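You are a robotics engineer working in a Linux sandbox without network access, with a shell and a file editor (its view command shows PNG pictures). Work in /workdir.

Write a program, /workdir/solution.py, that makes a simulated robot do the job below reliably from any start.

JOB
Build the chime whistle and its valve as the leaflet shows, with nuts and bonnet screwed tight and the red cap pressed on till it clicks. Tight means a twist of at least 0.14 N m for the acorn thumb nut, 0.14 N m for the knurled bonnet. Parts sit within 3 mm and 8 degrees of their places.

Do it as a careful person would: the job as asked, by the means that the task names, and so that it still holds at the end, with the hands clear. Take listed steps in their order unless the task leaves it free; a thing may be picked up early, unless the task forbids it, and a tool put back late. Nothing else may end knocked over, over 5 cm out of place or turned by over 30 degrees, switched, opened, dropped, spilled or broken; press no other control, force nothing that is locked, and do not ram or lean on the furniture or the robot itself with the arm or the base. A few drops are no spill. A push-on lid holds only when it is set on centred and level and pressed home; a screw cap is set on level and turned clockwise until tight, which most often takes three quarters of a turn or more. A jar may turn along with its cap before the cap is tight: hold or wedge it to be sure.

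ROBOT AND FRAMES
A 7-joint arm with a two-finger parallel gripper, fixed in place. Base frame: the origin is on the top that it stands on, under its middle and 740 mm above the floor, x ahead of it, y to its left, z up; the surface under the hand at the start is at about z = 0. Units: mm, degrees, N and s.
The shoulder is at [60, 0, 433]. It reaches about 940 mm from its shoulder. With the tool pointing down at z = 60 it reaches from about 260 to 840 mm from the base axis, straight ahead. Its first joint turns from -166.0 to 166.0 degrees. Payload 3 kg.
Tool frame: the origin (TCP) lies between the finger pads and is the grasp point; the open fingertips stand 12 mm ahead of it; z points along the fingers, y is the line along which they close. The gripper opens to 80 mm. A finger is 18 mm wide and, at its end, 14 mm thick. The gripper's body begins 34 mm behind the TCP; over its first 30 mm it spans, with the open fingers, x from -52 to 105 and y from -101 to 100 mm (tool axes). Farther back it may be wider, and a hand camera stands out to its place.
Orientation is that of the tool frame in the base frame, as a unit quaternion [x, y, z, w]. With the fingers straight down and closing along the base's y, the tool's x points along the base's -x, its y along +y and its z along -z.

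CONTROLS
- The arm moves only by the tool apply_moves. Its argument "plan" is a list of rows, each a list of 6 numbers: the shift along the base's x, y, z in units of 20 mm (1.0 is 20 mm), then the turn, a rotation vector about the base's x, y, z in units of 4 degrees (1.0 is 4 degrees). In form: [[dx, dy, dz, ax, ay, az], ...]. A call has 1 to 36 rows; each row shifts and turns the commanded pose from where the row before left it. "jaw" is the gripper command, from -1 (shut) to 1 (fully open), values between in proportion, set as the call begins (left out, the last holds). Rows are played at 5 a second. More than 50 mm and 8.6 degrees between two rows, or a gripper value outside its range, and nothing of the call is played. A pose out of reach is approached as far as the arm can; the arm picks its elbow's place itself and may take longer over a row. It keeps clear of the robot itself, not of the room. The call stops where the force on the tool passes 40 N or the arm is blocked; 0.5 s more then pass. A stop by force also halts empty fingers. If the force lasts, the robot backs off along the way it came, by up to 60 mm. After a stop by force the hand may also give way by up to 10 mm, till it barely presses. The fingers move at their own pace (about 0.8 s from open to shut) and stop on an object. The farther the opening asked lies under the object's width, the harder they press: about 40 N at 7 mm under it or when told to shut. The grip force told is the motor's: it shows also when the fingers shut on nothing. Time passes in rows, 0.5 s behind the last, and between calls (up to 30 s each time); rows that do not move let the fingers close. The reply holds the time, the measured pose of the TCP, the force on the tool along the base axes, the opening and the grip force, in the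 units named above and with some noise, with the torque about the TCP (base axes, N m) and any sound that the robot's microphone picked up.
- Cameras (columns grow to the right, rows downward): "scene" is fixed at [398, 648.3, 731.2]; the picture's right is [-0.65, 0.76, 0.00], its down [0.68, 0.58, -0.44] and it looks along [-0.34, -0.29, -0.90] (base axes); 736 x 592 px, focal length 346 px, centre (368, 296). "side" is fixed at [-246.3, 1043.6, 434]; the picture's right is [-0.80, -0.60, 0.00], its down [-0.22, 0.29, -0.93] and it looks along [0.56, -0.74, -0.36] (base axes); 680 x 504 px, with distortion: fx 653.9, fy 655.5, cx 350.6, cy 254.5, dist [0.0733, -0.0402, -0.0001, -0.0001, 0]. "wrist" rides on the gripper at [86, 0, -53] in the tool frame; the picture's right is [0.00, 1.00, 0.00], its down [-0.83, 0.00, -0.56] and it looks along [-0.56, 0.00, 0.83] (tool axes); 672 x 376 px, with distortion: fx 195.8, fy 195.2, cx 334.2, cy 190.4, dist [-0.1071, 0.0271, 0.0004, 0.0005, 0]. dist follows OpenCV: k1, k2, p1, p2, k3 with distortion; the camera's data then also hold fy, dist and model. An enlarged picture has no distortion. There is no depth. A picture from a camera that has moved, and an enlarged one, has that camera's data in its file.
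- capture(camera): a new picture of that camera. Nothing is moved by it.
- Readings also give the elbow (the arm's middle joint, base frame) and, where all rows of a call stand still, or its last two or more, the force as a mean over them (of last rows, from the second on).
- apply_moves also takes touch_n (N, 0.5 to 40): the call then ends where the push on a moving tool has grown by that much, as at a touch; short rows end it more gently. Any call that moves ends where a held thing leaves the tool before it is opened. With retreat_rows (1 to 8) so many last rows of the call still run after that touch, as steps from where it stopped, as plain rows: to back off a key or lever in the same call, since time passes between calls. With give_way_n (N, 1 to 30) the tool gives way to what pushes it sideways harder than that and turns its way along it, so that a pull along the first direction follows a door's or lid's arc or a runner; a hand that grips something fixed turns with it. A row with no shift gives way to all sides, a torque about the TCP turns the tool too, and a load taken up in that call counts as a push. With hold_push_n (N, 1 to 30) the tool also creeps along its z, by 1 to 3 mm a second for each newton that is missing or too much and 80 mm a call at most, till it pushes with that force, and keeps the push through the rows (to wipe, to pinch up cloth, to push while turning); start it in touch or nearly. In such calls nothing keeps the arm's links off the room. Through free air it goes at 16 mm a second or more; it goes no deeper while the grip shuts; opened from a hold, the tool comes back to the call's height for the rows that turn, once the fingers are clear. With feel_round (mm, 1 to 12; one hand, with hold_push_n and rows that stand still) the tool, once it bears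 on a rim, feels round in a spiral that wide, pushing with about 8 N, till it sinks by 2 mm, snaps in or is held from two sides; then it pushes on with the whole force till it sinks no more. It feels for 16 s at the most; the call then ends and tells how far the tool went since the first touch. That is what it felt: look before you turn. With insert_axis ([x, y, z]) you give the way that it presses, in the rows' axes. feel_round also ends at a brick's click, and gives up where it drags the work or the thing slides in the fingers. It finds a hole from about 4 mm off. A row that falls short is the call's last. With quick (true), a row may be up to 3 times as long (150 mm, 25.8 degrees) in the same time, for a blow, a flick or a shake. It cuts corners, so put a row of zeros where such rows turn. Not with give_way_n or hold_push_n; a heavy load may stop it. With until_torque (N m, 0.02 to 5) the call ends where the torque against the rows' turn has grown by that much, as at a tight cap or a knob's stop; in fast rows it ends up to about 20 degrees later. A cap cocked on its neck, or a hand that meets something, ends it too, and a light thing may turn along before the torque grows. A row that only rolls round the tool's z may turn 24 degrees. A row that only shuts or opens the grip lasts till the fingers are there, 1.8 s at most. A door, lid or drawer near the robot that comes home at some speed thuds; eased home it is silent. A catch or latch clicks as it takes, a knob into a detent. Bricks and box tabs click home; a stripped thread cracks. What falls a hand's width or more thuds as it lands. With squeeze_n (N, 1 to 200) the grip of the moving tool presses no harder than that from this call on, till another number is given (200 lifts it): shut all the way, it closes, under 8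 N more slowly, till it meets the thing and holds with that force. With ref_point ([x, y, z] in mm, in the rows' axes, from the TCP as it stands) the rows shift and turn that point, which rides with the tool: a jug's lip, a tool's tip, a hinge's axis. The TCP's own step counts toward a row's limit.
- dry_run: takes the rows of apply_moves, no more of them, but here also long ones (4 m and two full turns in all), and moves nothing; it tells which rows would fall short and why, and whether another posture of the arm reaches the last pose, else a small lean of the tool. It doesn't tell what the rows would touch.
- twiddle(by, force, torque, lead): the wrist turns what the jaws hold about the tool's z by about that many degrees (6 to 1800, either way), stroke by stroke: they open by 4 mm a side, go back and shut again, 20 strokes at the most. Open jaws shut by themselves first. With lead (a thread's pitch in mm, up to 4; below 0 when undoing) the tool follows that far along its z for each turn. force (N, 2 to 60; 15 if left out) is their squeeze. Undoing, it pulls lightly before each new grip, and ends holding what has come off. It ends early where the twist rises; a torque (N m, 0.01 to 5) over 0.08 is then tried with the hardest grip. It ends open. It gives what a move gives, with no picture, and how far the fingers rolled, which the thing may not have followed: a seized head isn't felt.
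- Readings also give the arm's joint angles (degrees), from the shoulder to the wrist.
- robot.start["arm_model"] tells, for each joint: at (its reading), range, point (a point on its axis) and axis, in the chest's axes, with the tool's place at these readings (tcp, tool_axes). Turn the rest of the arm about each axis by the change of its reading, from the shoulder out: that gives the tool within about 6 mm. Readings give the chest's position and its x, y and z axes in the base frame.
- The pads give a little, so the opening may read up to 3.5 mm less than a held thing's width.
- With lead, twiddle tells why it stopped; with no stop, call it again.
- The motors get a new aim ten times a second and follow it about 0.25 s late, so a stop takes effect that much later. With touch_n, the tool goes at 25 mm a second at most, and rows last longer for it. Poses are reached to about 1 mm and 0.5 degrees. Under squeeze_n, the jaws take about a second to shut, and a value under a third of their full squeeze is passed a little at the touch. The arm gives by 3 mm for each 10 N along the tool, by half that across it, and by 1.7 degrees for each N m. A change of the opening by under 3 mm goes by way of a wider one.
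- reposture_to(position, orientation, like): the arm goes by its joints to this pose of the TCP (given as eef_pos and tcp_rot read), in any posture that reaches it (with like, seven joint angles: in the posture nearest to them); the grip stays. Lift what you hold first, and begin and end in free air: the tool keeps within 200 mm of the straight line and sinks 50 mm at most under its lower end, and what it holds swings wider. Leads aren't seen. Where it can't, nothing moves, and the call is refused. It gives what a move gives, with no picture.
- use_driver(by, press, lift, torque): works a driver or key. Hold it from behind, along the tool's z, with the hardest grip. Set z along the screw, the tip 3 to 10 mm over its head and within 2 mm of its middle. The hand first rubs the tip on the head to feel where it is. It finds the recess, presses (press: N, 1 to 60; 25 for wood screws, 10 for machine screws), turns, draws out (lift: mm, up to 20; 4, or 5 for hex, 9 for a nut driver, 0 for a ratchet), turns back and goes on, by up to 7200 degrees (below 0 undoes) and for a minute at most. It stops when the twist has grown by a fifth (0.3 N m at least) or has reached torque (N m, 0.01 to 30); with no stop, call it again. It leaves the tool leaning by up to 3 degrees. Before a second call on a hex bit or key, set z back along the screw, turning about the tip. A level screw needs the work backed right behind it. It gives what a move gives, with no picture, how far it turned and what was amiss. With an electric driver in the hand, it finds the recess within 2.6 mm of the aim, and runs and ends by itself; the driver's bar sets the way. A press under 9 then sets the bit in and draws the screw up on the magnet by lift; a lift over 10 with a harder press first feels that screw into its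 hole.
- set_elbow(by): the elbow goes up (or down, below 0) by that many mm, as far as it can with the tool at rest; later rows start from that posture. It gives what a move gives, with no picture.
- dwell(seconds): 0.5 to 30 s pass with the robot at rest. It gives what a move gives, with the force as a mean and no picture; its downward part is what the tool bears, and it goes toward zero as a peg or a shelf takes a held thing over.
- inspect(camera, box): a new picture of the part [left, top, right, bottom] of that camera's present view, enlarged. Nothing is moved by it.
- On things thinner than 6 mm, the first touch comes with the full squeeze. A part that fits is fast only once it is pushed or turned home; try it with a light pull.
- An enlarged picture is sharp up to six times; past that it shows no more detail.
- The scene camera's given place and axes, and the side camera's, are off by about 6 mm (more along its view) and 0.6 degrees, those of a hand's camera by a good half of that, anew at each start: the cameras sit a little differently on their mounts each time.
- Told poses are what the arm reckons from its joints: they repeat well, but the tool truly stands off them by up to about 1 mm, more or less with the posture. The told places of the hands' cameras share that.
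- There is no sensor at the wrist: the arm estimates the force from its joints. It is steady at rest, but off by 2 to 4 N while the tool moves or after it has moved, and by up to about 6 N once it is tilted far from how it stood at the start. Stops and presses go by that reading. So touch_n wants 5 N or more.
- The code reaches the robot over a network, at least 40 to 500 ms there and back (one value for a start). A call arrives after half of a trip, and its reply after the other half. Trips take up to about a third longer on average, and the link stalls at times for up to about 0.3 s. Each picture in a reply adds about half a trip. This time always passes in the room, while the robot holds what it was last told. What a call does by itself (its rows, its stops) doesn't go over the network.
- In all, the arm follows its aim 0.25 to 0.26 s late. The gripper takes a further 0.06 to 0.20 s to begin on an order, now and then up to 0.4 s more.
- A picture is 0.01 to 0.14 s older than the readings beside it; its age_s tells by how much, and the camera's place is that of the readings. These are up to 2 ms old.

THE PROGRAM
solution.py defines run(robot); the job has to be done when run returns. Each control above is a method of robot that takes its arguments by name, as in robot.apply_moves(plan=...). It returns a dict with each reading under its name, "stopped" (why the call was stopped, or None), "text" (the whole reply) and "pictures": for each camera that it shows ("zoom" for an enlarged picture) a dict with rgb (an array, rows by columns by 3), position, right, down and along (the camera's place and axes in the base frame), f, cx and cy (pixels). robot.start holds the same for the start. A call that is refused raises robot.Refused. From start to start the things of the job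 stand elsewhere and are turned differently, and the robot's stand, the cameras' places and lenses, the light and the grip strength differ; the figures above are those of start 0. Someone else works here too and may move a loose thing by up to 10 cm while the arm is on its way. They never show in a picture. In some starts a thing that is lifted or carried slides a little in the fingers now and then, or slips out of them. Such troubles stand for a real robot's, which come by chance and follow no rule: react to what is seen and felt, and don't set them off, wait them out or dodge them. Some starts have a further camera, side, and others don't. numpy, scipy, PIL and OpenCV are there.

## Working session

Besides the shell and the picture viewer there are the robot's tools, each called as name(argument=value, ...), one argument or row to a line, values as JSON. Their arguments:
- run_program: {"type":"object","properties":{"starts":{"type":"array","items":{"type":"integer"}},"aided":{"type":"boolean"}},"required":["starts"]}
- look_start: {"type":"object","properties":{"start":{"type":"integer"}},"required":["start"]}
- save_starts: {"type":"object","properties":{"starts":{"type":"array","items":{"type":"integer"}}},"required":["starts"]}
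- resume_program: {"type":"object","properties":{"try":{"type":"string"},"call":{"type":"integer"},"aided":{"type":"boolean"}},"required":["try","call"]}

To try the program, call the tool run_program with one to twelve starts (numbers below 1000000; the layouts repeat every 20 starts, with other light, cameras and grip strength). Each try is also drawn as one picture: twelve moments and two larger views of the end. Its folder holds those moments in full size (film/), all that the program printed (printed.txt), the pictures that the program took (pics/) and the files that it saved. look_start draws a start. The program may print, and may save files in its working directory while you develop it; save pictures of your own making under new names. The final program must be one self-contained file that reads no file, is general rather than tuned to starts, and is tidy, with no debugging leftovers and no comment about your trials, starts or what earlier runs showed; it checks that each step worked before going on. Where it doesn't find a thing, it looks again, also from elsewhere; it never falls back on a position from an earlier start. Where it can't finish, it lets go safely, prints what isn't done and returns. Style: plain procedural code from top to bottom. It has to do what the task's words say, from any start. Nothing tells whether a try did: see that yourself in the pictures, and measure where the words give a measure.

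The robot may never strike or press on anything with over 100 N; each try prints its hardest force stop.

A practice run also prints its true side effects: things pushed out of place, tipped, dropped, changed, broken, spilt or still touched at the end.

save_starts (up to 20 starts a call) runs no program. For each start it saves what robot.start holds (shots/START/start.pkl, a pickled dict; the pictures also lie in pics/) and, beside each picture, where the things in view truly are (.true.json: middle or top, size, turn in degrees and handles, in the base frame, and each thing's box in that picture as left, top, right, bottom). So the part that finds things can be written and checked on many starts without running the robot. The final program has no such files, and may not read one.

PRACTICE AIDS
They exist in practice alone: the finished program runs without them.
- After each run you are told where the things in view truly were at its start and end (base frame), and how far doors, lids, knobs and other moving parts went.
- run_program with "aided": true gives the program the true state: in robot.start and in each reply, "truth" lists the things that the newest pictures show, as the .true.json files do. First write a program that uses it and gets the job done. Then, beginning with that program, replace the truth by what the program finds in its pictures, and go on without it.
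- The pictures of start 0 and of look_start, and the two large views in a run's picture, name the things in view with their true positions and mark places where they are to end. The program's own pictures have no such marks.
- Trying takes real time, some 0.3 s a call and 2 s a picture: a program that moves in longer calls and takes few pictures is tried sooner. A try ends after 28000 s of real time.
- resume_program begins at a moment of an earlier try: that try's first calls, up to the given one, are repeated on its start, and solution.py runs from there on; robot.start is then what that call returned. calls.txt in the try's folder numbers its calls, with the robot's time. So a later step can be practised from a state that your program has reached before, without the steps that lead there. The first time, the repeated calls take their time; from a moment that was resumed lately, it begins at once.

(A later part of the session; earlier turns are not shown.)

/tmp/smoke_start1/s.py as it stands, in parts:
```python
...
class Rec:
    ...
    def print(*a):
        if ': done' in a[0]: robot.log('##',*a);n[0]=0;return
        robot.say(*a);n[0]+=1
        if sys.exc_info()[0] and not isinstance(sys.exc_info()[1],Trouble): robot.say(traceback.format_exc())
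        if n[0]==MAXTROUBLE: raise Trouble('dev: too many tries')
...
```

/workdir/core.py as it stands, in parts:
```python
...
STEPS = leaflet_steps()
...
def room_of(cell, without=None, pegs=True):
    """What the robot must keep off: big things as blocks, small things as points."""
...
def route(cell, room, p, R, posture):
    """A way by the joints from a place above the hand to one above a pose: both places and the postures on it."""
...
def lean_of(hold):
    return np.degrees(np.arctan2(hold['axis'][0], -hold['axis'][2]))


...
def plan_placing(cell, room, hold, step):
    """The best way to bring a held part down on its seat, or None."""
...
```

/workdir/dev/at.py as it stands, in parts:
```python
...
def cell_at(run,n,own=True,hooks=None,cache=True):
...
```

```bash
cd /workdir; cat dev/tv.sh dev/pics.py dev/at.py; W=200 sh dev/tv.sh 031_start300 462 498
```

```text
# tv.sh run from to
awk -v a=$2 -v b=$3 '$1+0>=a&&$1+0<=b{f=1} $1+0>b{f=0} f' /workdir/runs/$1/trace.txt | grep -v "inspect\|capture" | sed 's/apply_m plan=//; s/squeeze_n/sq/; s/until_torque/ut/;s/  */ /g; s/tim=[0-9.]* //; s/wri=[^]]*] //; s/; the commanded pose.*//; s/, / /g' | cut -c1-${W:-200}
"""pics.py run from to: all pictures taken between two calls"""
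from at import *
run=sys.argv[1];a,b=int(sys.argv[2]),int(sys.argv[3])
R=records(run);ims=[]
for n,r in enumerate(R,1):
    if a<=n<=b and r[0] in('inspect','capture'):
        rep=unpack(r[2]);pic=list(rep['pictures'].values())[0]['rgb']
        s=420/max(pic.shape[:2])
        im=cv2.resize(bright(pic),None,fx=s,fy=s,interpolation=cv2.INTER_AREA)
        ims.append(txt(im,(n,)))
grid(ims,int(sys.argv[4]) if len(sys.argv)>4 else 4,'/tmp/a.png')
"""the cell of a recorded run at call n (replayed with the run's own code, or with core if own=False)"""
import sys,os,re,types;sys.path.insert(0,'/workdir/dev')
from real import *
def own_code(run):
    t=open(glob.glob(f'/workdir/runs/{run}*/solution.py')[0]).read().split('# ---- practice tracing')[0]
    m=types.ModuleType('own');exec(compile(t,'own','exec'),m.__dict__)
    if '## DROP' in open(glob.glob(f'/workdir/runs/{run}*/trace.txt')[0]).read(): ti=m.tighten;m.tighten=lambda c,s:None if s['name']=='nut' else ti(c,s)
    return m
def cell_at(run,n,own=True,hooks=None,cache=True):
    c=f'/tmp/cell_{run}_{n}.pkl'
    if cache and own and not hooks and os.path.exists(c): return pickle.load(open(c,'rb'))
    m=own_code(run) if own else core
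    S=sorted((int(f[:-4].split('_')[-1]),int(f.split('_')[-2]),f) for f in glob.glob(f'/workdir/runs/{run}*/state_*.pkl'))
    S=[s for s in S if s[0]<=n];rb=Replay(run,n)
    if hooks: hooks(m,rb)
    try:
        if S:
            cell=pickle.load(open(S[-1][2],'rb'));cell['robot']=rb
            while rb.n<S[-1][0]: rb.n+=not isinstance(pickle.load(rb.f)[2],str)
            m.carry_out(cell,m.STEPS[S[-1][1]])
        else:
            cell=m.new_cell(rb);m.search(cell,list(m.SHAPES),m.specks(cell,m.survey_furniture(cell)),10)
    except (Replay.End,m.Trouble): pass
    cell={k:v for k,v in cell.items() if k!='robot'};cell['truth']=rb.truth
    if own: pickle.dump(cell,open(c,'wb'))
    return cell
def view_at(run,n,cell,R=None):
    R=R or records(run);c,a,r=R[n];r=unpack(r);v=as_view(list(r['pictures'].values())[-1] if c!='inspect' else r['pictures']['zoom'])
    o=[x[2]['opening'] for x in R[:n] if 'opening' in x[2]][-1]
    offset,axes=cell['mount'];T=v['told_R'].T@axes;v['tool']=(v['told_p']-T@offset,T,o);return correct(v,cell['error'])
def overlay(v,cell,g=.75):
    im=bright(v['rgb'],g);O,F,B=room_of(cell)[0]
    for o,f,b in list(zip(O,F,B))[1:]:
        if np.abs(b).max()<1000: dots(im,v,o+box_edges(*b,8)[0]@f.T,(0,255,255))
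    for p in cell['loose']: dots(im,v,outline(SHAPES[p['name']],p['foot'],p['axis'],v['p'])[0][::3],(255,0,255))
    return im
462 repostu -> eef=[393.7 230.1 197.1] for=[-1.7 -0.3 1.3] ope=11.2 joi=[-0.9 7.0 31.9 161.7 -7.7 1.0 -9.1]
463 3x[-0. -0. -0. 0. 0. 0.] -> eef=[393.6 230.1 197.1] for=[-2.0 0.6 0.8] ope=11.2 joi=[-0.1 6.9 31.2 161.7 -7.9 0.9 -8.4]
465 6x[-27.9 -19.3 -84. 0. 0. 0. ] -> eef=[366.1 210.7 112.9] for=[-2.2 0.3 -0.3] ope=11.2 joi=[29.7 24.0 0.5 162.2 -10.8 -17.9 -6.1]
468 1x[-1.4 -1.4 -0.2 0.1 -0.1 0. ] -> eef=[364.0 209.7 113.1] for=[-0.8 0.3 0.2] ope=11.2 joi=[29.7 24.0 0.4 162.5 -10.7 -18.2 -6.1]
469 3x[ 0. 0. -17.1 0. 0. 0. ] -> eef=[363.8 209.5 95.6] for=[-0.5 0.1 2.5] ope=11.2 joi=[31.3 28.4 -0.6 161.1 -9.5 -21.5 -6.8]
470 5x[ 0. 0. -16. 0. 0. 0.] touch_n=12 -> eef=[364.0 209.5 79.8] for=[-0.7 0.7 1.6] ope=11.2 joi=[31.8 32.2 -0.9 159.5 -9.0 -23.7 -7.1]
471 1x[0. 0. 0. 0. 0. 0.] jaw=-0.51 -> eef=[364.0 209.5 79.8] for=[-0.9 1.0 1.7] ope=19.2 joi=[31.8 32.2 -0.9 159.5 -9.0 -23.7 -7.1]
472 2x[ 0. 0. 20. 0. 0. 0.] -> eef=[363.6 209.4 99.5] for=[-0.2 -1.1 0.7] ope=19.2 joi=[31.1 27.4 -0.4 161.4 -9.5 -20.9 -6.8]
473 3x[0. 0. 7.4 0. 0. 0. ] -> eef=[363.7 209.7 107.3] for=[-0.3 -0.7 1.6] ope=19.2 joi=[30.8 25.5 -0.1 162.1 -9.8 -19.7 -6.6]
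## spring: done
475 3x[28.3 20.2 86.6 0. 0. 0. ] -> eef=[392.0 229.3 194.3] for=[-1.2 -2.2 1.8] ope=19.2 joi=[2.5 7.4 27.5 161.8 -13.2 0.1 -4.2]
476 repostu -> eef=[395.6 210.5 168.7] for=[0.6 -1.2 0.8] ope=19.2 joi=[44.5 10.4 -11.6 156.7 -3.9 12.2 54.1]
477 repostu -> eef=[415.3 209.8 193.0] for=[-1.2 -0.4 0.6] ope=19.2 joi=[89.6 13.9 -53.4 151.3 8.1 24.8 110.3]
478 8x[-108.7 -64.1 -113.6 0. 0. 0. ] jaw=-0.48 -> eef=[306.4 145.0 79.7] for=[-0.6 0.8 0.8] ope=21.0 joi=[53.1 27.2 -5.6 164.0 39.2 -7.0 90.6]
480 3x[ 0.3 -0. -48.8 -0.1 -0.1 -0.9] -> eef=[306.6 145.5 30.9] for=[-0.7 0.3 0.6] ope=21.0 joi=[43.1 39.1 2.5 158.7 36.6 -15.0 92.0]
481 6x[ 0. 0. -16. 0. 0. 0.] touch_n=10 -> eef=[306.3 145.1 15.1] for=[-0.8 -0.1 1.0] ope=21.0 joi=[41.1 42.8 3.7 156.8 35.4 -17.3 92.2]
482 1x[0. 0. 0. 0. 0. 0.] jaw=-1.0 -> eef=[306.3 145.1 15.1] for=[-0.4 -0.2 1.1] ope=11.5 joi=[41.0 42.8 3.8 156.8 35.4 -17.3 92.2]
484 3x[ 0. 0. 65. 0. 0. 0.] -> eef=[305.9 144.9 79.9] for=[1.1 -0.3 -0.1] ope=11.5 joi=[53.8 27.2 -5.7 163.8 41.2 -6.5 89.7]
## plunger: the seat of the plunger could not be measured
485 2x[ 0. 0. 20. 0. 0. 0.] -> eef=[306.7 145.6 100.0] for=[-0.1 0.5 0.5] ope=11.5 joi=[63.3 22.6 -14.3 165.5 41.9 -2.0 90.0]
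486 4x[ 0. 0. 39.9 0. 0. 0. ] -> eef=[306.7 145.0 139.9] for=[0.1 0.1 0.8] ope=11.5 joi=[94.0 15.0 -46.1 169.7 33.3 6.8 97.0]
## plunger: the seat of the plunger could not be measured
487 2x[ 0. 0. 20. 0. 0. 0.] -> eef=[306.5 145.5 160.3] for=[-0.6 -0.2 -0.2] ope=11.5 joi=[119.0 13.7 -71.6 171.2 30.1 11.8 99.5]
488 4x[ 0. 0. 25. 0. 0. 0.] -> eef=[306.6 144.9 185.0] for=[0.0 -0.7 0.1] ope=11.5 joi=[145.6 17.8 -97.1 171.9 33.1 19.5 97.1]
## plunger: the seat of the plunger could not be measured
## plunger: the seat of the plunger could not be measured
## plunger: the seat of the plunger could not be measured
## plunger: the seat of the plunger could not be measured
## plunger: the seat of the plunger could not be measured
## plunger: the seat of the plunger could not be measured
## plunger: the seat of the plunger could not be measured
## plunger: the seat of the plunger could not be measured
## plunger: the seat of the plunger could not be measured
## plunger: the seat of the plunger could not be measured
## plunger: the seat of the plunger could not be measured
## plunger: the seat of the plunger could not be measured
## Stopping: dev: too many tries. Not done: plunger bonnet red cap.
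489 2x[ 0. 0. 20. 0. 0. 0.] -> eef=[306.0 145.2 205.2] for=[0.3 -0.7 -0.4] ope=11.5 joi=[155.3 25.5 -104.7 171.6 40.5 27.7 91.7]
490 3x[ 0. 0. 10. 0. 0. 0.] -> eef=[306.6 145.1 215.0] for=[-0.3 -0.3 -0.2] ope=11.5 joi=[157.8 29.2 -106.7 171.4 42.6 31.5 90.0]
491 repostu -> eef=[257.4 313.6 194.6] for=[0.2 -0.9 0.8] ope=11.5 joi=[131.8 6.0 -72.1 163.9 -12.1 9.6 71.7]
492 4x[ -24.7 -39.2 -114.8 0. -0. 0. ] -> eef=[232.2 274.7 79.5] for=[-0.2 -0.4 0.8] ope=11.5 joi=[79.8 29.7 -14.1 163.9 4.4 -16.4 63.7]
493 3x[ 0. 0. -50. 0. 0. 0.] -> eef=[232.3 274.3 29.6] for=[0.4 -0.3 1.4] ope=11.5 joi=[75.9 41.6 -10.3 158.4 3.6 -22.8 65.2]
494 4x[ 0. 0. -15. 0. 0. 0.] touch_n=8 -> eef=[232.3 274.5 15.1] for=[-1.0 -0.7 0.4] ope=11.5 joi=[75.3 44.9 -9.5 156.5 3.7 -24.3 65.5]
495 1x[0. 0. 0. 0. 0. 0.] jaw=-0.43 -> eef=[232.3 274.5 15.1] for=[-1.1 -0.5 0.3] ope=22.8 joi=[75.3 44.9 -9.5 156.5 3.7 -24.3 65.5]
496 2x[ 0. 0. 20. 0. 0. 0.] -> eef=[232.4 274.5 34.7] for=[-2.3 0.0 0.2] ope=22.8 joi=[76.0 40.4 -10.3 159.0 4.1 -22.3 64.6]
497 7x[ 0. 0. 98.4 0. 0. 0. ] -> eef=[233.0 274.4 132.8] for=[-1.5 -0.9 0.1] ope=22.8 joi=[92.6 16.3 -25.3 168.4 11.6 -6.5 57.0]
498 1x[0. 0. 0. 0. 0. 0.] jaw=1.0 -> eef=[233.0 274.4 132.7] for=[-1.6 -1.0 0.3] ope=80.1 joi=[92.6 16.3 -25.3 168.4 11.6 -6.5 57.0]
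## end real 1603 cpu 194
```

View /tmp/a.png

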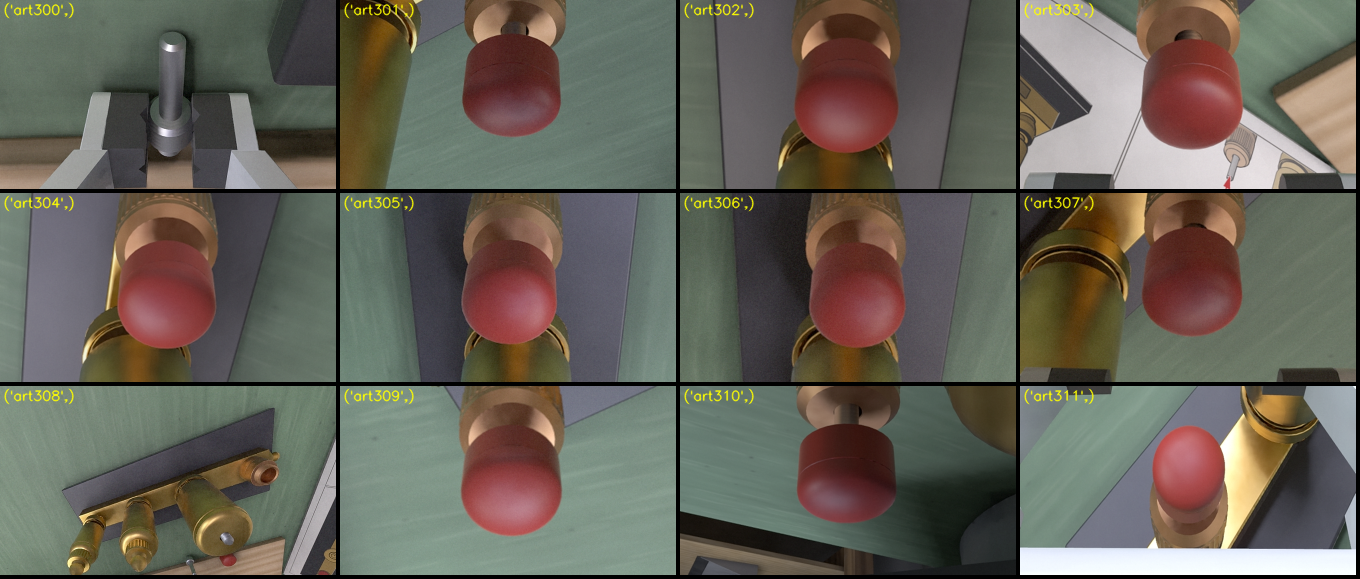

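```bash
cd /workdir; cat src/50_motion.py src/40_arm.py src/42_room.py
```

```text
# ---------------------------------------------------------------- moving and looking

class Trouble(Exception):
    """A step did not go as planned."""


class NoWay(Trouble):
    """No way was found for a move, and nothing has moved."""


SETBACKS = (Trouble, ValueError, cv2.error)  # the latter two where a picture shows nothing that can be fitted


def note(cell, reply):
    cell['p'], cell['R'] = np.array(reply['eef_pos'], float), Rotation.from_quat(reply['tcp_rot']).as_matrix()
    cell['joints'], cell['opening'] = np.array(reply['joint angles'], float), reply['opening']
    cell['aim'], cell['gripping'] = (cell['p'], cell['R']), reply['grasp_force'] > 5


def send(cell, control, **arguments):
    """Calls a control, takes its readings in, and notices when a held part has gone."""
    try:
        reply = getattr(cell['robot'], control)(**arguments)
    except cell['robot'].Refused as reason:
        raise NoWay(f'{control} was refused ({reason})')
    cell['clicked'] |= any(sound in str(reply.get('heard')) for sound in ('snap', 'click'))
    if 'eef_pos' in reply:
        note(cell, reply)
        hold = cell['held']
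        if hold is not None and cell['opening'] < 1.5:
            cell['held'], cell['lost'] = None, (hold['name'], cell['p'])
            raise Trouble(f"the {hold['name']} slipped out of the fingers")
        if hold is not None and not hold.get('unsure') and abs(cell['opening'] - hold['gap']) > 2.5:
            hold['unsure'] = True
            raise Trouble(f"the {hold['name']} has shifted in the fingers")
    return reply


def slide(cell, p, R=None, speed=120.0, rest=1, **options):
    """Moves the tool along a straight line, at about speed mm/s, and lets it come to rest."""
    start, start_R = cell['aim']
    R = start_R if R is None else R
    shift, twist = p - start, spin_of(R @ start_R.T)
    count = int(np.clip(np.ceil(max(np.linalg.norm(shift) * 5 / speed, np.linalg.norm(twist) / 8)), 1, 36 - rest))
    row = np.concatenate([shift / 20, twist / 4]) / count
    reply = send(cell, 'apply_moves', plan=[row.tolist()] * count + [[0.0] * 6] * rest, **options)
    if not reply['stopped'] and np.linalg.norm(cell['p'] - p) < 5:
        cell['aim'] = p, R
    elif "row's line" in (reply['stopped'] or ''):
        cell['aim'] = start + unit(shift) * np.dot(cell['p'] - start, unit(shift)), R
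    return reply


def go(cell, p, R=None, speed=120.0, **options):
    """A straight move through free air that has to arrive."""
    reply = slide(cell, p, R, speed, **options)
    if not reply['stopped'] and 3 < np.linalg.norm(cell['p'] - p) < 8:
        cell['aim'] = cell['p'], cell['aim'][1]
        reply = slide(cell, p, R, speed, **options)
    if reply['stopped'] or np.linalg.norm(cell['p'] - p) > 3:
        raise Trouble(f"a move fell short ({reply['stopped']})")


def set_jaws(cell, opening, **options):
    return slide(cell, *cell['aim'], rest=0, jaw=float(np.clip(opening / 40 - 1, -1, 1)), **options)


def carried(cell, p, R):
    return np.zeros((0, 3)) if cell['held'] is None else p + surface(cell['held']) @ R.T


def lowest(cell, p, R):
    """The height of the lowest point of the hand and of what it holds."""
    return np.vstack([p + hand_model(80)[1] @ R.T, carried(cell, p, R)])[:, 2].min()


def pose_is_clear(cell, room, p, R, margin):
    load = carried(cell, p, R)[::5]
    if len(load) and min(block_distance(room, load).min(), cdist(load, room[1][::3]).min(initial=99)) < margin:
        return False
    return hand_clearance(room, p, R, cell['opening']) > margin


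def sweep_is_clear(cell, room, first, last, floor=100, margin=14):
    """Whether the hand stays above a floor, and all stays clear, as the joints go from one posture to another."""
    postures = np.linspace(first, last, int(np.abs(last - first).max() / min(5, margin / 2)) + 3)
    (origins, frames), gaps = forward(postures), arm_clearance(room, postures)
    return gaps[1:].min() > min(gaps[0], 0) and all(
        lowest(cell, p, R) > floor and pose_is_clear(cell, room, p, R, margin) for p, R in zip(origins[1:, -1], frames[1:, -1]))


def raised(cell, room, p, R, posture, height):
    """A place in the open from which nothing of the hand hangs below height, reached from p on a free line,
    and the posture there; or None."""
    rise = height - lowest(cell, p, R)
    if rise < 10 and pose_is_clear(cell, room, p, R, 16):
        return p, posture
    inward = heading(SHOULDER - p)
    for slant, side in [(0, 0)] + [(slant, side) for slant in (22, 48) for side in (180, 0, 120, -120, 60, -60)]:
        top = p + max(rise, 40) * pointing(inward + side, slant) / np.cos(np.radians(slant))
        after = posture_after(room, posture, top, R) if pose_is_clear(cell, room, top, R, 16) else None
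        if after is not None and after[3] > 28 and all(pose_is_clear(cell, room, q, R, 0) for q in np.linspace(p, top, 6)[1:]):
            return top, after
    return None


def freed(cell, room, p, R, posture, height):
    """As raised, but where no straight line will do, gives no place and a posture to go to by the joints."""
    found = raised(cell, room, p, R, posture, height)
    if found is None and pose_is_clear(cell, room, p, R, 6):
        others = posture + np.random.default_rng(0).normal(size=(2000, 7)) * [22, 14, 22, 12, 25, 18, 25]
        others = others[np.all((others > LIMITS[:, 0]) & (others < LIMITS[:, 1]), 1)]
        places, frames = (column[:, -1] for column in forward(others))
        up = places[:, 2] + (hand_model(80)[1] @ frames[:, 2].T).min(0) > height + 15
        for k in np.flatnonzero(up)[np.argsort(np.linalg.norm(others[up] - posture, axis=1))[:30]]:
            if (lowest(cell, places[k], frames[k]) > height and pose_is_clear(cell, room, places[k], frames[k], 16)
                    and sweep_is_clear(cell, room, posture, others[k], lowest(cell, p, R) - 3, 6)):
                return None, others[k]
    return found


def swing(cell, posture):
    """Goes to a posture by the joints, in stretches that stay close to the way that was checked."""
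    first = cell['joints']
    done, stretch = 0.0, 1 / max(1, np.ceil(np.max(np.abs(posture - first) / [65, 50, 70, 50, 90, 70, 200])))
    while done < 0.999:
        like = first + min(done + stretch, 1) * (posture - first)
        origins, frames = forward(like)
        try:
            reply = send(cell, 'reposture_to', position=origins[-1].tolist(), like=like.tolist(),
                         orientation=Rotation.from_matrix(frames[-1]).as_quat().tolist())
        except NoWay:
            if stretch * np.abs(posture - first).max() > 12:
                stretch /= 2
                continue
            reply = slide(cell, origins[-1], frames[-1], rest=0)
        if reply['stopped']:
            raise Trouble(f"the arm was stopped ({reply['stopped']})")
        done, cell['aim'] = done + stretch, (origins[-1], frames[-1])


def route(cell, room, p, R, posture):
    """A way by the joints from a place above the hand to one above a pose: both places and the postures on it."""
    for lifted in (raised, freed):
        starts, ends = ([found for height in (110, 180, 250, 330) if (found := lifted(cell, room, *pose, height))]
                        for pose in ((cell['p'], cell['R'], cell['joints']), (p, R, posture)))
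        for shares in ((), (0.5,), (0.1, 0.9), (0, 1)):
            for k in range(max(len(starts), len(ends)) if starts and ends else 0):
                (start, first), (end, last) = starts[min(k, len(starts) - 1)], ends[min(k, len(ends) - 1)]
                stops = [first] + [TUCKED + (first + share * (last - first)) * [1, 0, 0, 0, 0, 0, 1] for share in shares] + [last]
                if all(sweep_is_clear(cell, room, a, b) for a, b in zip(stops, stops[1:])):
                    return start, end, stops[start is not None:] + [posture] * (end is None)
    raise NoWay('no free way there')


def travel(cell, p, R, posture, rest=2, opening=None):
    """Goes up, across above everything, and down to a pose in free air, setting the fingers at the last."""
    room = room_of(cell)
    jaws = {} if opening is None else dict(jaw=opening / 40 - 1)
    if np.trace(R.T @ cell['R']) > 2.9 and np.linalg.norm(p - cell['p']) < 120:
        after = posture_after(room, cell['joints'], p, R)
        if after is not None and np.abs(posture - after).max() < 12 and all(
                pose_is_clear(cell, room, q, R, 8) for q in np.linspace(cell['p'], p, 6)[1:]):
            return go(cell, p, R, speed=160, rest=2, **jaws)
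    start, end, stops = route(cell, room, p, R, posture)
    if start is not None and np.linalg.norm(start - cell['p']) > 5:
        slide(cell, start, speed=160, rest=0)
    for stop in stops:
        swing(cell, stop)
    if rest or end is not None and np.linalg.norm(end - p) > 5:
        go(cell, p, R, speed=160, rest=rest, **jaws)


def camera_at(cell, p, R):
    """The wrist camera as it would stand with the tool at a pose."""
    offset, axes = cell['mount']
    return correct(dict(cell['lens'], told_p=p + R @ offset, told_R=axes @ R.T, tool=(p, R, cell['opening'])), cell['error'])


def photograph(cell, box=None):
    if box is None:
        view = as_view(send(cell, 'capture', camera='wrist')['pictures']['wrist'])
    else:
        view = as_view(send(cell, 'inspect', camera='wrist', box=[int(round(v)) for v in box])['pictures']['zoom'])
    offset, axes = cell['mount']
    R = view['told_R'].T @ axes
    view['tool'] = (view['told_p'] - R @ offset, R, cell['opening'])
    return correct(view, cell['error'])


def look_at(cell, points, pad):
    """An enlarged picture from the wrist of the points and pad mm around them."""
    pixels = project(camera_at(cell, cell['p'], cell['R']), (points[:, None] + pad * np.vstack([np.eye(3), -np.eye(3)])).reshape(-1, 3))
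    size = np.array(cell['lens']['rgb'].shape[1::-1])
    low = np.clip(pixels.min(0), 0, size - 40)
    return photograph(cell, [*low, *np.clip(pixels.max(0), low + 40, size)])
# ---------------------------------------------------------------- the arm and the room around it

SHOULDER = np.array([60.0, 0.0, 433.0])
LIMITS = np.array([[-161, 161], [-97, 97], [-161, 161], [8, 171.5], [-161, 161], [-30, 177], [-205, 115]], float)
SENSES = np.array([1, 1, 1, -1, 1, -1, 1])
LINKS = np.array([(0, 0, 0), (0, 0, -90), (0, 316, 90), (82.5, 0, 90), (-82.5, 384, -90), (0, 0, 90), (88, 0, 90)])
FLANGE = 207.0
TUCKED = np.array([0, -25, 0, 145, 0, 60, 0.0])
SWIVELS = 90 * np.linspace(-1, 1, 91) * np.abs(np.linspace(-1, 1, 91)) ** 1.2
ARM_BALLS = np.array([(2, 0, 0, -70, 65), (2, 82, 40, 0, 65), (3, 0, 0, 40, 65), (4, 0, 0, -240, 62), (4, 0, 35, -165, 55),
                      (4, 0, 80, -85, 42), (4, 0, 70, 0, 62), (5, 0, 0, 0, 58), (5, 88, 35, 0, 56), (5, 88, -25, 0, 52)])



def forward(joints):
    """Origins and axes of the seven links and of the tool, for rows of joint readings."""
    turns = turn(0, LINKS[:, 2]) @ turn(2, np.asarray(joints, float) * SENSES + [0, 0, 0, 0, 0, 180, 180])
    p, R, points, frames = SHOULDER, np.eye(3), [], []
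    for k, (a, d, _) in enumerate(LINKS):
        p, R = p + a * R[..., 0], R @ turns[..., k, :, :]
        p = p + d * R[..., 2]
        points.append(p)
        frames.append(R)
    return np.stack(points + [p + FLANGE * R[..., 2]], -2), np.stack(frames + [R], -3)


def track(posture, p, R):
    """The postures that the arm passes on a straight move to a tool pose; None if a joint would meet its stop."""
    origins, frames = forward(posture)
    start, start_R = origins[-1], frames[-1]
    low, high = np.minimum(LIMITS[:, 0], posture) - 0.8, np.maximum(LIMITS[:, 1], posture) + 0.8
    twist, postures = spin_of(R @ start_R.T), []
    count = int(max(np.linalg.norm(p - start) / 11, np.linalg.norm(twist) / 4)) + 1
    for share in np.minimum(np.arange(1, count + 2) / count, 1):
        axes = frames[:7, :, 2] * SENSES[:, None]
        jacobian = np.vstack([np.cross(axes, origins[-1] - origins[:7]).T, 300 * axes.T])
        error = np.append(start + share * (p - start) - origins[-1], 300 * np.radians(spin_of(spin(share * twist) @ start_R @ frames[-1].T)))
        change = np.degrees(jacobian.T @ np.linalg.solve(jacobian @ jacobian.T + np.eye(6), error))
        posture = posture + change
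        if np.abs(change).max() > 13 or np.any((posture < low) | (posture > high)):
            return None
        origins, frames = forward(posture)
        postures.append(posture)
    return np.array(postures)


def within_reach(p, R):
    """Whether the arm is long enough for a tool pose."""
    x, y, z = (p - SHOULDER) @ R
    return np.hypot(np.hypot(x, y) - 88, z - FLANGE) < np.hypot(316, 82.5) + np.hypot(384, 82.5) - 0.5


def inverse(p, R):
    """The postures that reach a tool pose, for a range of angles of the last joint."""
    last = (np.append(SWIVELS, SWIVELS + 180) - heading(R.T @ (p - SHOULDER)) + 225) % 360 - 225
    R6 = R @ turn(2, -(last + 180)) @ turn(0, -90)
    wrist = p - FLANGE * R[:, 2] - 88 * R6[..., 0]
    back = np.einsum('nji,nj->ni', R6, SHOULDER - wrist)
    upper, lower = np.hypot(316, 82.5), np.hypot(384, 82.5)
    with np.errstate(invalid='ignore'):
        inner = np.arccos((upper ** 2 + lower ** 2 - (back ** 2).sum(1)) / (2 * upper * lower))
        q4 = inner - np.arctan2(82.5, 316) - np.arctan2(82.5, 384) - np.pi
        across = 82.5 - 82.5 * np.cos(q4) - 316 * np.sin(q4)
        along = -384 + 82.5 * np.sin(q4) - 316 * np.cos(q4)
        spread = np.arccos(along / np.hypot(back[:, 0], back[:, 1]))
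    found = []
    for side in (1, -1):
        q6 = np.arctan2(back[:, 0], back[:, 1]) + side * spread
        R5 = R6 @ turn(2, -np.degrees(q6)) @ turn(0, -90)
        local = np.einsum('nji,nj->ni', R5, SHOULDER - wrist)
        q5 = np.arctan2(-local[:, 1] * np.sign(across), local[:, 0] * np.sign(across))
        R3 = R5 @ turn(2, -np.degrees(q5)) @ turn(0, 90) @ turn(2, -np.degrees(q4)) @ turn(0, -90)
        for flip in (1, -1):
            q1 = np.arctan2(flip * R3[:, 1, 2], flip * R3[:, 0, 2])
            q2 = flip * np.arccos(np.clip(R3[:, 2, 2], -1, 1))
            q3 = np.arctan2(flip * R3[:, 2, 1], -flip * R3[:, 2, 0])
            q = np.degrees(np.stack([q1, q2, q3, -q4, q5, np.pi - q6], 1))
            found.append(np.column_stack([(q + 180) % 360 - 180, last]))
    found = np.vstack(found)
    return found[np.all((found > LIMITS[:, 0]) & (found < LIMITS[:, 1]), 1)]
def surface(part):
    """Points on the outside of a part, in the frame that its foot and axis are given in."""
    return part['foot'] + SHAPES[part['name']]['skin'] @ frame_about(part['axis']).T


def middle(part):
    return part['foot'] + part['axis'] * SHAPES[part['name']]['height'] / 2


def room_of(cell, without=None, pegs=True):
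    """What the robot must keep off: big things as blocks, small things as points."""
    blocks = [(np.zeros(3), np.eye(3), np.array([(-3000, -3000, -500), (3000, 3000, 0.3)])), (np.zeros(3), np.eye(3), STAND)]
    points = [np.zeros((0, 3))] + [surface(part) for part in cell['loose'] if part is not without]
    if cell['wall'] is not None:
        blocks.append((placed(cell['wall'], np.zeros(3)), turn(2, cell['wall'][2]), np.array([(-12, -3000, 0), (3000, 3000, 3000)])))
    if cell['leaflet'] is not None:
        origin, R = placed(cell['leaflet'], np.zeros(3)), turn(2, cell['leaflet'][2])
        blocks.append((origin, R @ turn(1, LEAFLET_LEAN), LEAFLET + [(-6, -5, 0), (18, 5, 8)]))
        blocks += [(origin, R, box) for box in EASEL]
    for board in cell['boards']:
        blocks.append((placed(board, np.zeros(3)), turn(2, board[2]), BOARD))
        points += [placed(board, [(x + dx, y + dy, z) for x, y in PEGS for dx, dy in 4 * CIRCLE[::5] for z in (16, 23, 30)])] * pegs
    if cell['manifold'] is not None:
        pose = cell['manifold']
        blocks += [(placed(pose, np.zeros(3)), turn(2, pose[2]), box) for box in (PLATE, BAR + [(0, 0, 0), (17, 0, 0)])]
        points += [placed(pose, foot + shape['skin']) for shape, foot in FITTINGS]
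        points += [placed(pose, surface(part)) for part in cell['built']]
    return [np.array(column, float) for column in zip(*blocks)], np.vstack(points)


def block_distance(room, points):
    origins, frames, boxes = room[0]
    return box_distance((points - origins[:, None]) @ frames, boxes[:, :1], boxes[:, 1:]).min(0)


@lru_cache(maxsize=None)
def hand_model(opening):
    """The hand's boxes, with a margin on all but the fingers, and points along their edges."""
    boxes = hand_boxes(opening)
    boxes[6:] += [[-1.5], [1.5]]
    points = [box_edges(low, high, step=6 if k < 6 else 22)[0] for k, (low, high) in enumerate(boxes)]
    return boxes, np.vstack(points + [corners(low, high) for low, high in boxes])


def hand_clearance(room, p, R, opening):
    """How far the hand stays from the room and from the robot's own column, up to 25 mm."""
    boxes, skin = hand_model(int(np.ceil(opening)))
    skin = p + skin @ R.T
    origins, frames, blocks = room[0]
    close = box_distance(((p - 120 * R[:, 2] - origins)[:, None] @ frames)[:, 0], blocks[:, 0], blocks[:, 1]) < 185
    gaps = [block_distance([(origins[close], frames[close], blocks[close])], skin).min()] if close.any() else []
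    gaps.append(np.maximum(np.hypot(skin[:, 0] - SHOULDER[0], skin[:, 1]) - 85, skin[:, 2] - 520).min())
    near = room[1] @ R - p @ R
    near = near[(near[:, 2] < 35) & (near[:, 0] > -80) & (near[:, 0] < 135) & (np.abs(near[:, 1]) < 125)]
    return min(*gaps, box_distance(near, boxes[:, :1], boxes[:, 1:]).min(initial=25))


def arm_clearance(room, postures):
    """How far the arm above the hand stays from the room, for rows of joint readings."""
    origins, frames = forward(postures)
    link = ARM_BALLS[:, 0]
    balls = origins[:, link] + np.einsum('nbij,bj->nbi', frames[:, link], ARM_BALLS[:, 1:4])
    gap = block_distance(room, balls.reshape(-1, 3)).reshape(balls.shape[:2])
    gap[:, 6:] = np.minimum(gap, np.maximum(np.linalg.norm((balls - SHOULDER)[..., :2], axis=2) - 85, balls[..., 2] - 520))[:, 6:]
    low = balls[..., 2] < 260
    if low.any() and len(room[1]):
        gap[low] = np.minimum(gap[low], np.linalg.norm(balls[low][:, None] - room[1][::7], axis=2).min(1))
    return (gap - ARM_BALLS[:, 4]).min(1) - 8


def strain(postures):
    """How awkward postures are: twisted, near a joint's stop or nearly stretched out."""
    slack = np.minimum(postures - LIMITS[:, 0], LIMITS[:, 1] - postures)
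    return (np.abs(postures[:, 2]) / 40 + np.abs(postures[:, 4]) / 70 + ((np.maximum(8 - slack, 0) / 5.5) ** 2).sum(1)
            + (np.maximum(48 - postures[:, 3], 0) / 7) ** 2 + np.maximum(np.abs(postures[:, 0]) - 115, 0) / 10)


def posture_after(room, posture, p, R):
    """The posture that a straight move ends in; None if the arm cannot make it or does not stay clear."""
    postures = track(posture, p, R)
    return None if postures is None or arm_clearance(room, postures[::-4]).min() < 0 else postures[-1]


def posture_for(room, p, R, near, weight=0.002, onward=()):
    """The easiest posture that keeps the arm clear, and its cost; or None. With places onward, the tool
    must be able to go on to them in straight moves, and the posture given is that at the last of them."""
    postures = inverse(p, R)
    if len(postures) == 0 or len(onward) and len(inverse(onward[-1], R)) == 0:
        return None
    cost = strain(postures) + weight * np.abs(postures - near).sum(1)
    for _ in range(7):
        first, least = postures[cost.argmin()], cost.min()
        posture = first if arm_clearance(room, first[None])[0] > 0 else None
        for place in onward:
            posture = posture if posture is None else posture_after(room, posture, place, R)
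        if posture is not None:
            return posture, least + max(0, np.diff(strain(np.array([first, posture])))[0]) / 2
        other = np.abs(postures - first).max(1) > 18
        postures, cost = postures[other], cost[other]
        if len(cost) == 0:
            break
    return None
```

```bash
cd /workdir; ls runs/031_start300*/state*; cat > /tmp/a.py <<'E'
from at import *
t=time.time()
c=cell_at('031_start300',484)
print(time.time()-t, c['held']['name'], lean_of(c['held']), c['joints'], c['p'], c['manifold'], c['wall'], c['leaflet'], len(c['tried']))
c['tried']=[]
step=STEPS[13]
room=room_of(c)
for i in range(5):
    plan=plan_placing(c,room,c['held'],step)
    print('plan',round(plan['cost'],2),plan['azimuth'],plan['high'][0].round(),plan['high'][1].round())
    c['tried'].append((plan['home'],plan['R']))
    for lifted in (raised,freed):
        for pose in ((c['p'],c['R'],c['joints']),(plan['high'][0],plan['R'],plan['high'][1])):
            print('  ',lifted.__name__,[None if (f:=lifted(c,room,*pose,h)) is None else f[1].round() for h in (110,180,250,330)])
    try: print(route(c,room,plan['high'][0],plan['R'],plan['high'][1]))
    except NoWay as e: print(e)
E
dev/py /tmp/a.py
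```

```text
runs/031_start300/state_0_39.pkl
runs/031_start300/state_10_326.pkl
runs/031_start300/state_11_389.pkl
runs/031_start300/state_12_452.pkl
runs/031_start300/state_13_474.pkl
runs/031_start300/state_1_62.pkl
runs/031_start300/state_2_84.pkl
runs/031_start300/state_3_106.pkl
runs/031_start300/state_4_144.pkl
runs/031_start300/state_5_168.pkl
runs/031_start300/state_6_193.pkl
runs/031_start300/state_7_221.pkl
runs/031_start300/state_8_243.pkl
runs/031_start300/state_9_265.pkl
plunger: the seat of the plunger could not be measured
10.725476503372192 plunger 88.14720335523852 [ 53.8  27.2  -5.7 163.8  41.2  -6.5  89.7] [305.9 144.9  79.9] [354.47 302.55 276.71] [681.89 301.54   0.04] [455.89 301.4    0.04] 5
plan 3.03 451.7130859227801 [366. 183. 223.] [-92.  76.  61. 161.  19.  30.  44.]
   raised [array([ 80.,  18., -31., 168.,  38.,   4.,  93.]), array([134.,  14., -93., 165.,  18.,  21., 105.]), array([ 154.,   25., -114.,  160.,   25.,   39.,   98.]), array([ 157.,   32., -122.,  150.,   22.,   54.,   97.])]
   raised [array([-92.,  76.,  61., 161.,  19.,  30.,  44.]), array([-96.,  74.,  68., 164.,  21.,  30.,  48.]), array([-100.,   73.,   76.,  167.,   23.,   31.,   53.]), array([-108.,   74.,   92.,  170.,   27.,   33.,   64.])]
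   freed [array([ 80.,  18., -31., 168.,  38.,   4.,  93.]), array([134.,  14., -93., 165.,  18.,  21., 105.]), array([ 154.,   25., -114.,  160.,   25.,   39.,   98.]), array([ 157.,   32., -122.,  150.,   22.,   54.,   97.])]
   freed [array([-92.,  76.,  61., 161.,  19.,  30.,  44.]), array([-96.,  74.,  68., 164.,  21.,  30.,  48.]), array([-100.,   73.,   76.,  167.,   23.,   31.,   53.]), array([-108.,   74.,   92.,  170.,   27.,   33.,   64.])]
no free way there
plan 5.03 451.7130859227801 [366. 183. 223.] [-92.  76.  61. 161.  19.  30.  44.]
   raised [array([ 80.,  18., -31., 168.,  38.,   4.,  93.]), array([134.,  14., -93., 165.,  18.,  21., 105.]), array([ 154.,   25., -114.,  160.,   25.,   39.,   98.]), array([ 157.,   32., -122.,  150.,   22.,   54.,   97.])]
   raised [array([-92.,  76.,  61., 161.,  19.,  30.,  44.]), array([-96.,  74.,  68., 164.,  21.,  30.,  48.]), array([-100.,   73.,   76.,  167.,   23.,   31.,   53.]), array([-108.,   74.,   92.,  170.,   27.,   33.,   64.])]
   freed [array([ 80.,  18., -31., 168.,  38.,   4.,  93.]), array([134.,  14., -93., 165.,  18.,  21., 105.]), array([ 154.,   25., -114.,  160.,   25.,   39.,   98.]), array([ 157.,   32., -122.,  150.,   22.,   54.,   97.])]
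   freed [array([-92.,  76.,  61., 161.,  19.,  30.,  44.]), array([-96.,  74.,  68., 164.,  21.,  30.,  48.]), array([-100.,   73.,   76.,  167.,   23.,   31.,   53.]), array([-108.,   74.,   92.,  170.,   27.,   33.,   64.])]
no free way there
plan 7.03 451.7130859227801 [366. 183. 223.] [-92.  76.  61. 161.  19.  30.  44.]
   raised [array([ 80.,  18., -31., 168.,  38.,   4.,  93.]), array([134.,  14., -93., 165.,  18.,  21., 105.]), array([ 154.,   25., -114.,  160.,   25.,   39.,   98.]), array([ 157.,   32., -122.,  150.,   22.,   54.,   97.])]
   raised [array([-92.,  76.,  61., 161.,  19.,  30.,  44.]), array([-96.,  74.,  68., 164.,  21.,  30.,  48.]), array([-100.,   73.,   76.,  167.,   23.,   31.,   53.]), array([-108.,   74.,   92.,  170.,   27.,   33.,   64.])]
   freed [array([ 80.,  18., -31., 168.,  38.,   4.,  93.]), array([134.,  14., -93., 165.,  18.,  21., 105.]), array([ 154.,   25., -114.,  160.,   25.,   39.,   98.]), array([ 157.,   32., -122.,  150.,   22.,   54.,   97.])]
   freed [array([-92.,  76.,  61., 161.,  19.,  30.,  44.]), array([-96.,  74.,  68., 164.,  21.,  30.,  48.]), array([-100.,   73.,   76.,  167.,   23.,   31.,   53.]), array([-108.,   74.,   92.,  170.,   27.,   33.,   64.])]
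no free way there
plan 9.03 451.7130859227801 [366. 183. 223.] [-92.  76.  61. 161.  19.  30.  44.]
   raised [array([ 80.,  18., -31., 168.,  38.,   4.,  93.]), array([134.,  14., -93., 165.,  18.,  21., 105.]), array([ 154.,   25., -114.,  160.,   25.,   39.,   98.]), array([ 157.,   32., -122.,  150.,   22.,   54.,   97.])]
   raised [array([-92.,  76.,  61., 161.,  19.,  30.,  44.]), array([-96.,  74.,  68., 164.,  21.,  30.,  48.]), array([-100.,   73.,   76.,  167.,   23.,   31.,   53.]), array([-108.,   74.,   92.,  170.,   27.,   33.,   64.])]
   freed [array([ 80.,  18., -31., 168.,  38.,   4.,  93.]), array([134.,  14., -93., 165.,  18.,  21., 105.]), array([ 154.,   25., -114.,  160.,   25.,   39.,   98.]), array([ 157.,   32., -122.,  150.,   22.,   54.,   97.])]
   freed [array([-92.,  76.,  61., 161.,  19.,  30.,  44.]), array([-96.,  74.,  68., 164.,  21.,  30.,  48.]), array([-100.,   73.,   76.,  167.,   23.,   31.,   53.]), array([-108.,   74.,   92.,  170.,   27.,   33.,   64.])]
no free way there
plan 11.03 451.7130859227801 [366. 183. 223.] [-92.  76.  61. 161.  19.  30.  44.]
   raised [array([ 80.,  18., -31., 168.,  38.,   4.,  93.]), array([134.,  14., -93., 165.,  18.,  21., 105.]), array([ 154.,   25., -114.,  160.,   25.,   39.,   98.]), array([ 157.,   32., -122.,  150.,   22.,   54.,   97.])]
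   raised [array([-92.,  76.,  61., 161.,  19.,  30.,  44.]), array([-96.,  74.,  68., 164.,  21.,  30.,  48.]), array([-100.,   73.,   76.,  167.,   23.,   31.,   53.]), array([-108.,   74.,   92.,  170.,   27.,   33.,   64.])]
   freed [array([ 80.,  18., -31., 168.,  38.,   4.,  93.]), array([134.,  14., -93., 165.,  18.,  21., 105.]), array([ 154.,   25., -114.,  160.,   25.,   39.,   98.]), array([ 157.,   32., -122.,  150.,   22.,   54.,   97.])]
   freed [array([-92.,  76.,  61., 161.,  19.,  30.,  44.]), array([-96.,  74.,  68., 164.,  21.,  30.,  48.]), array([-100.,   73.,   76.,  167.,   23.,   31.,   53.]), array([-108.,   74.,   92.,  170.,   27.,   33.,   64.])]
no free way there
```

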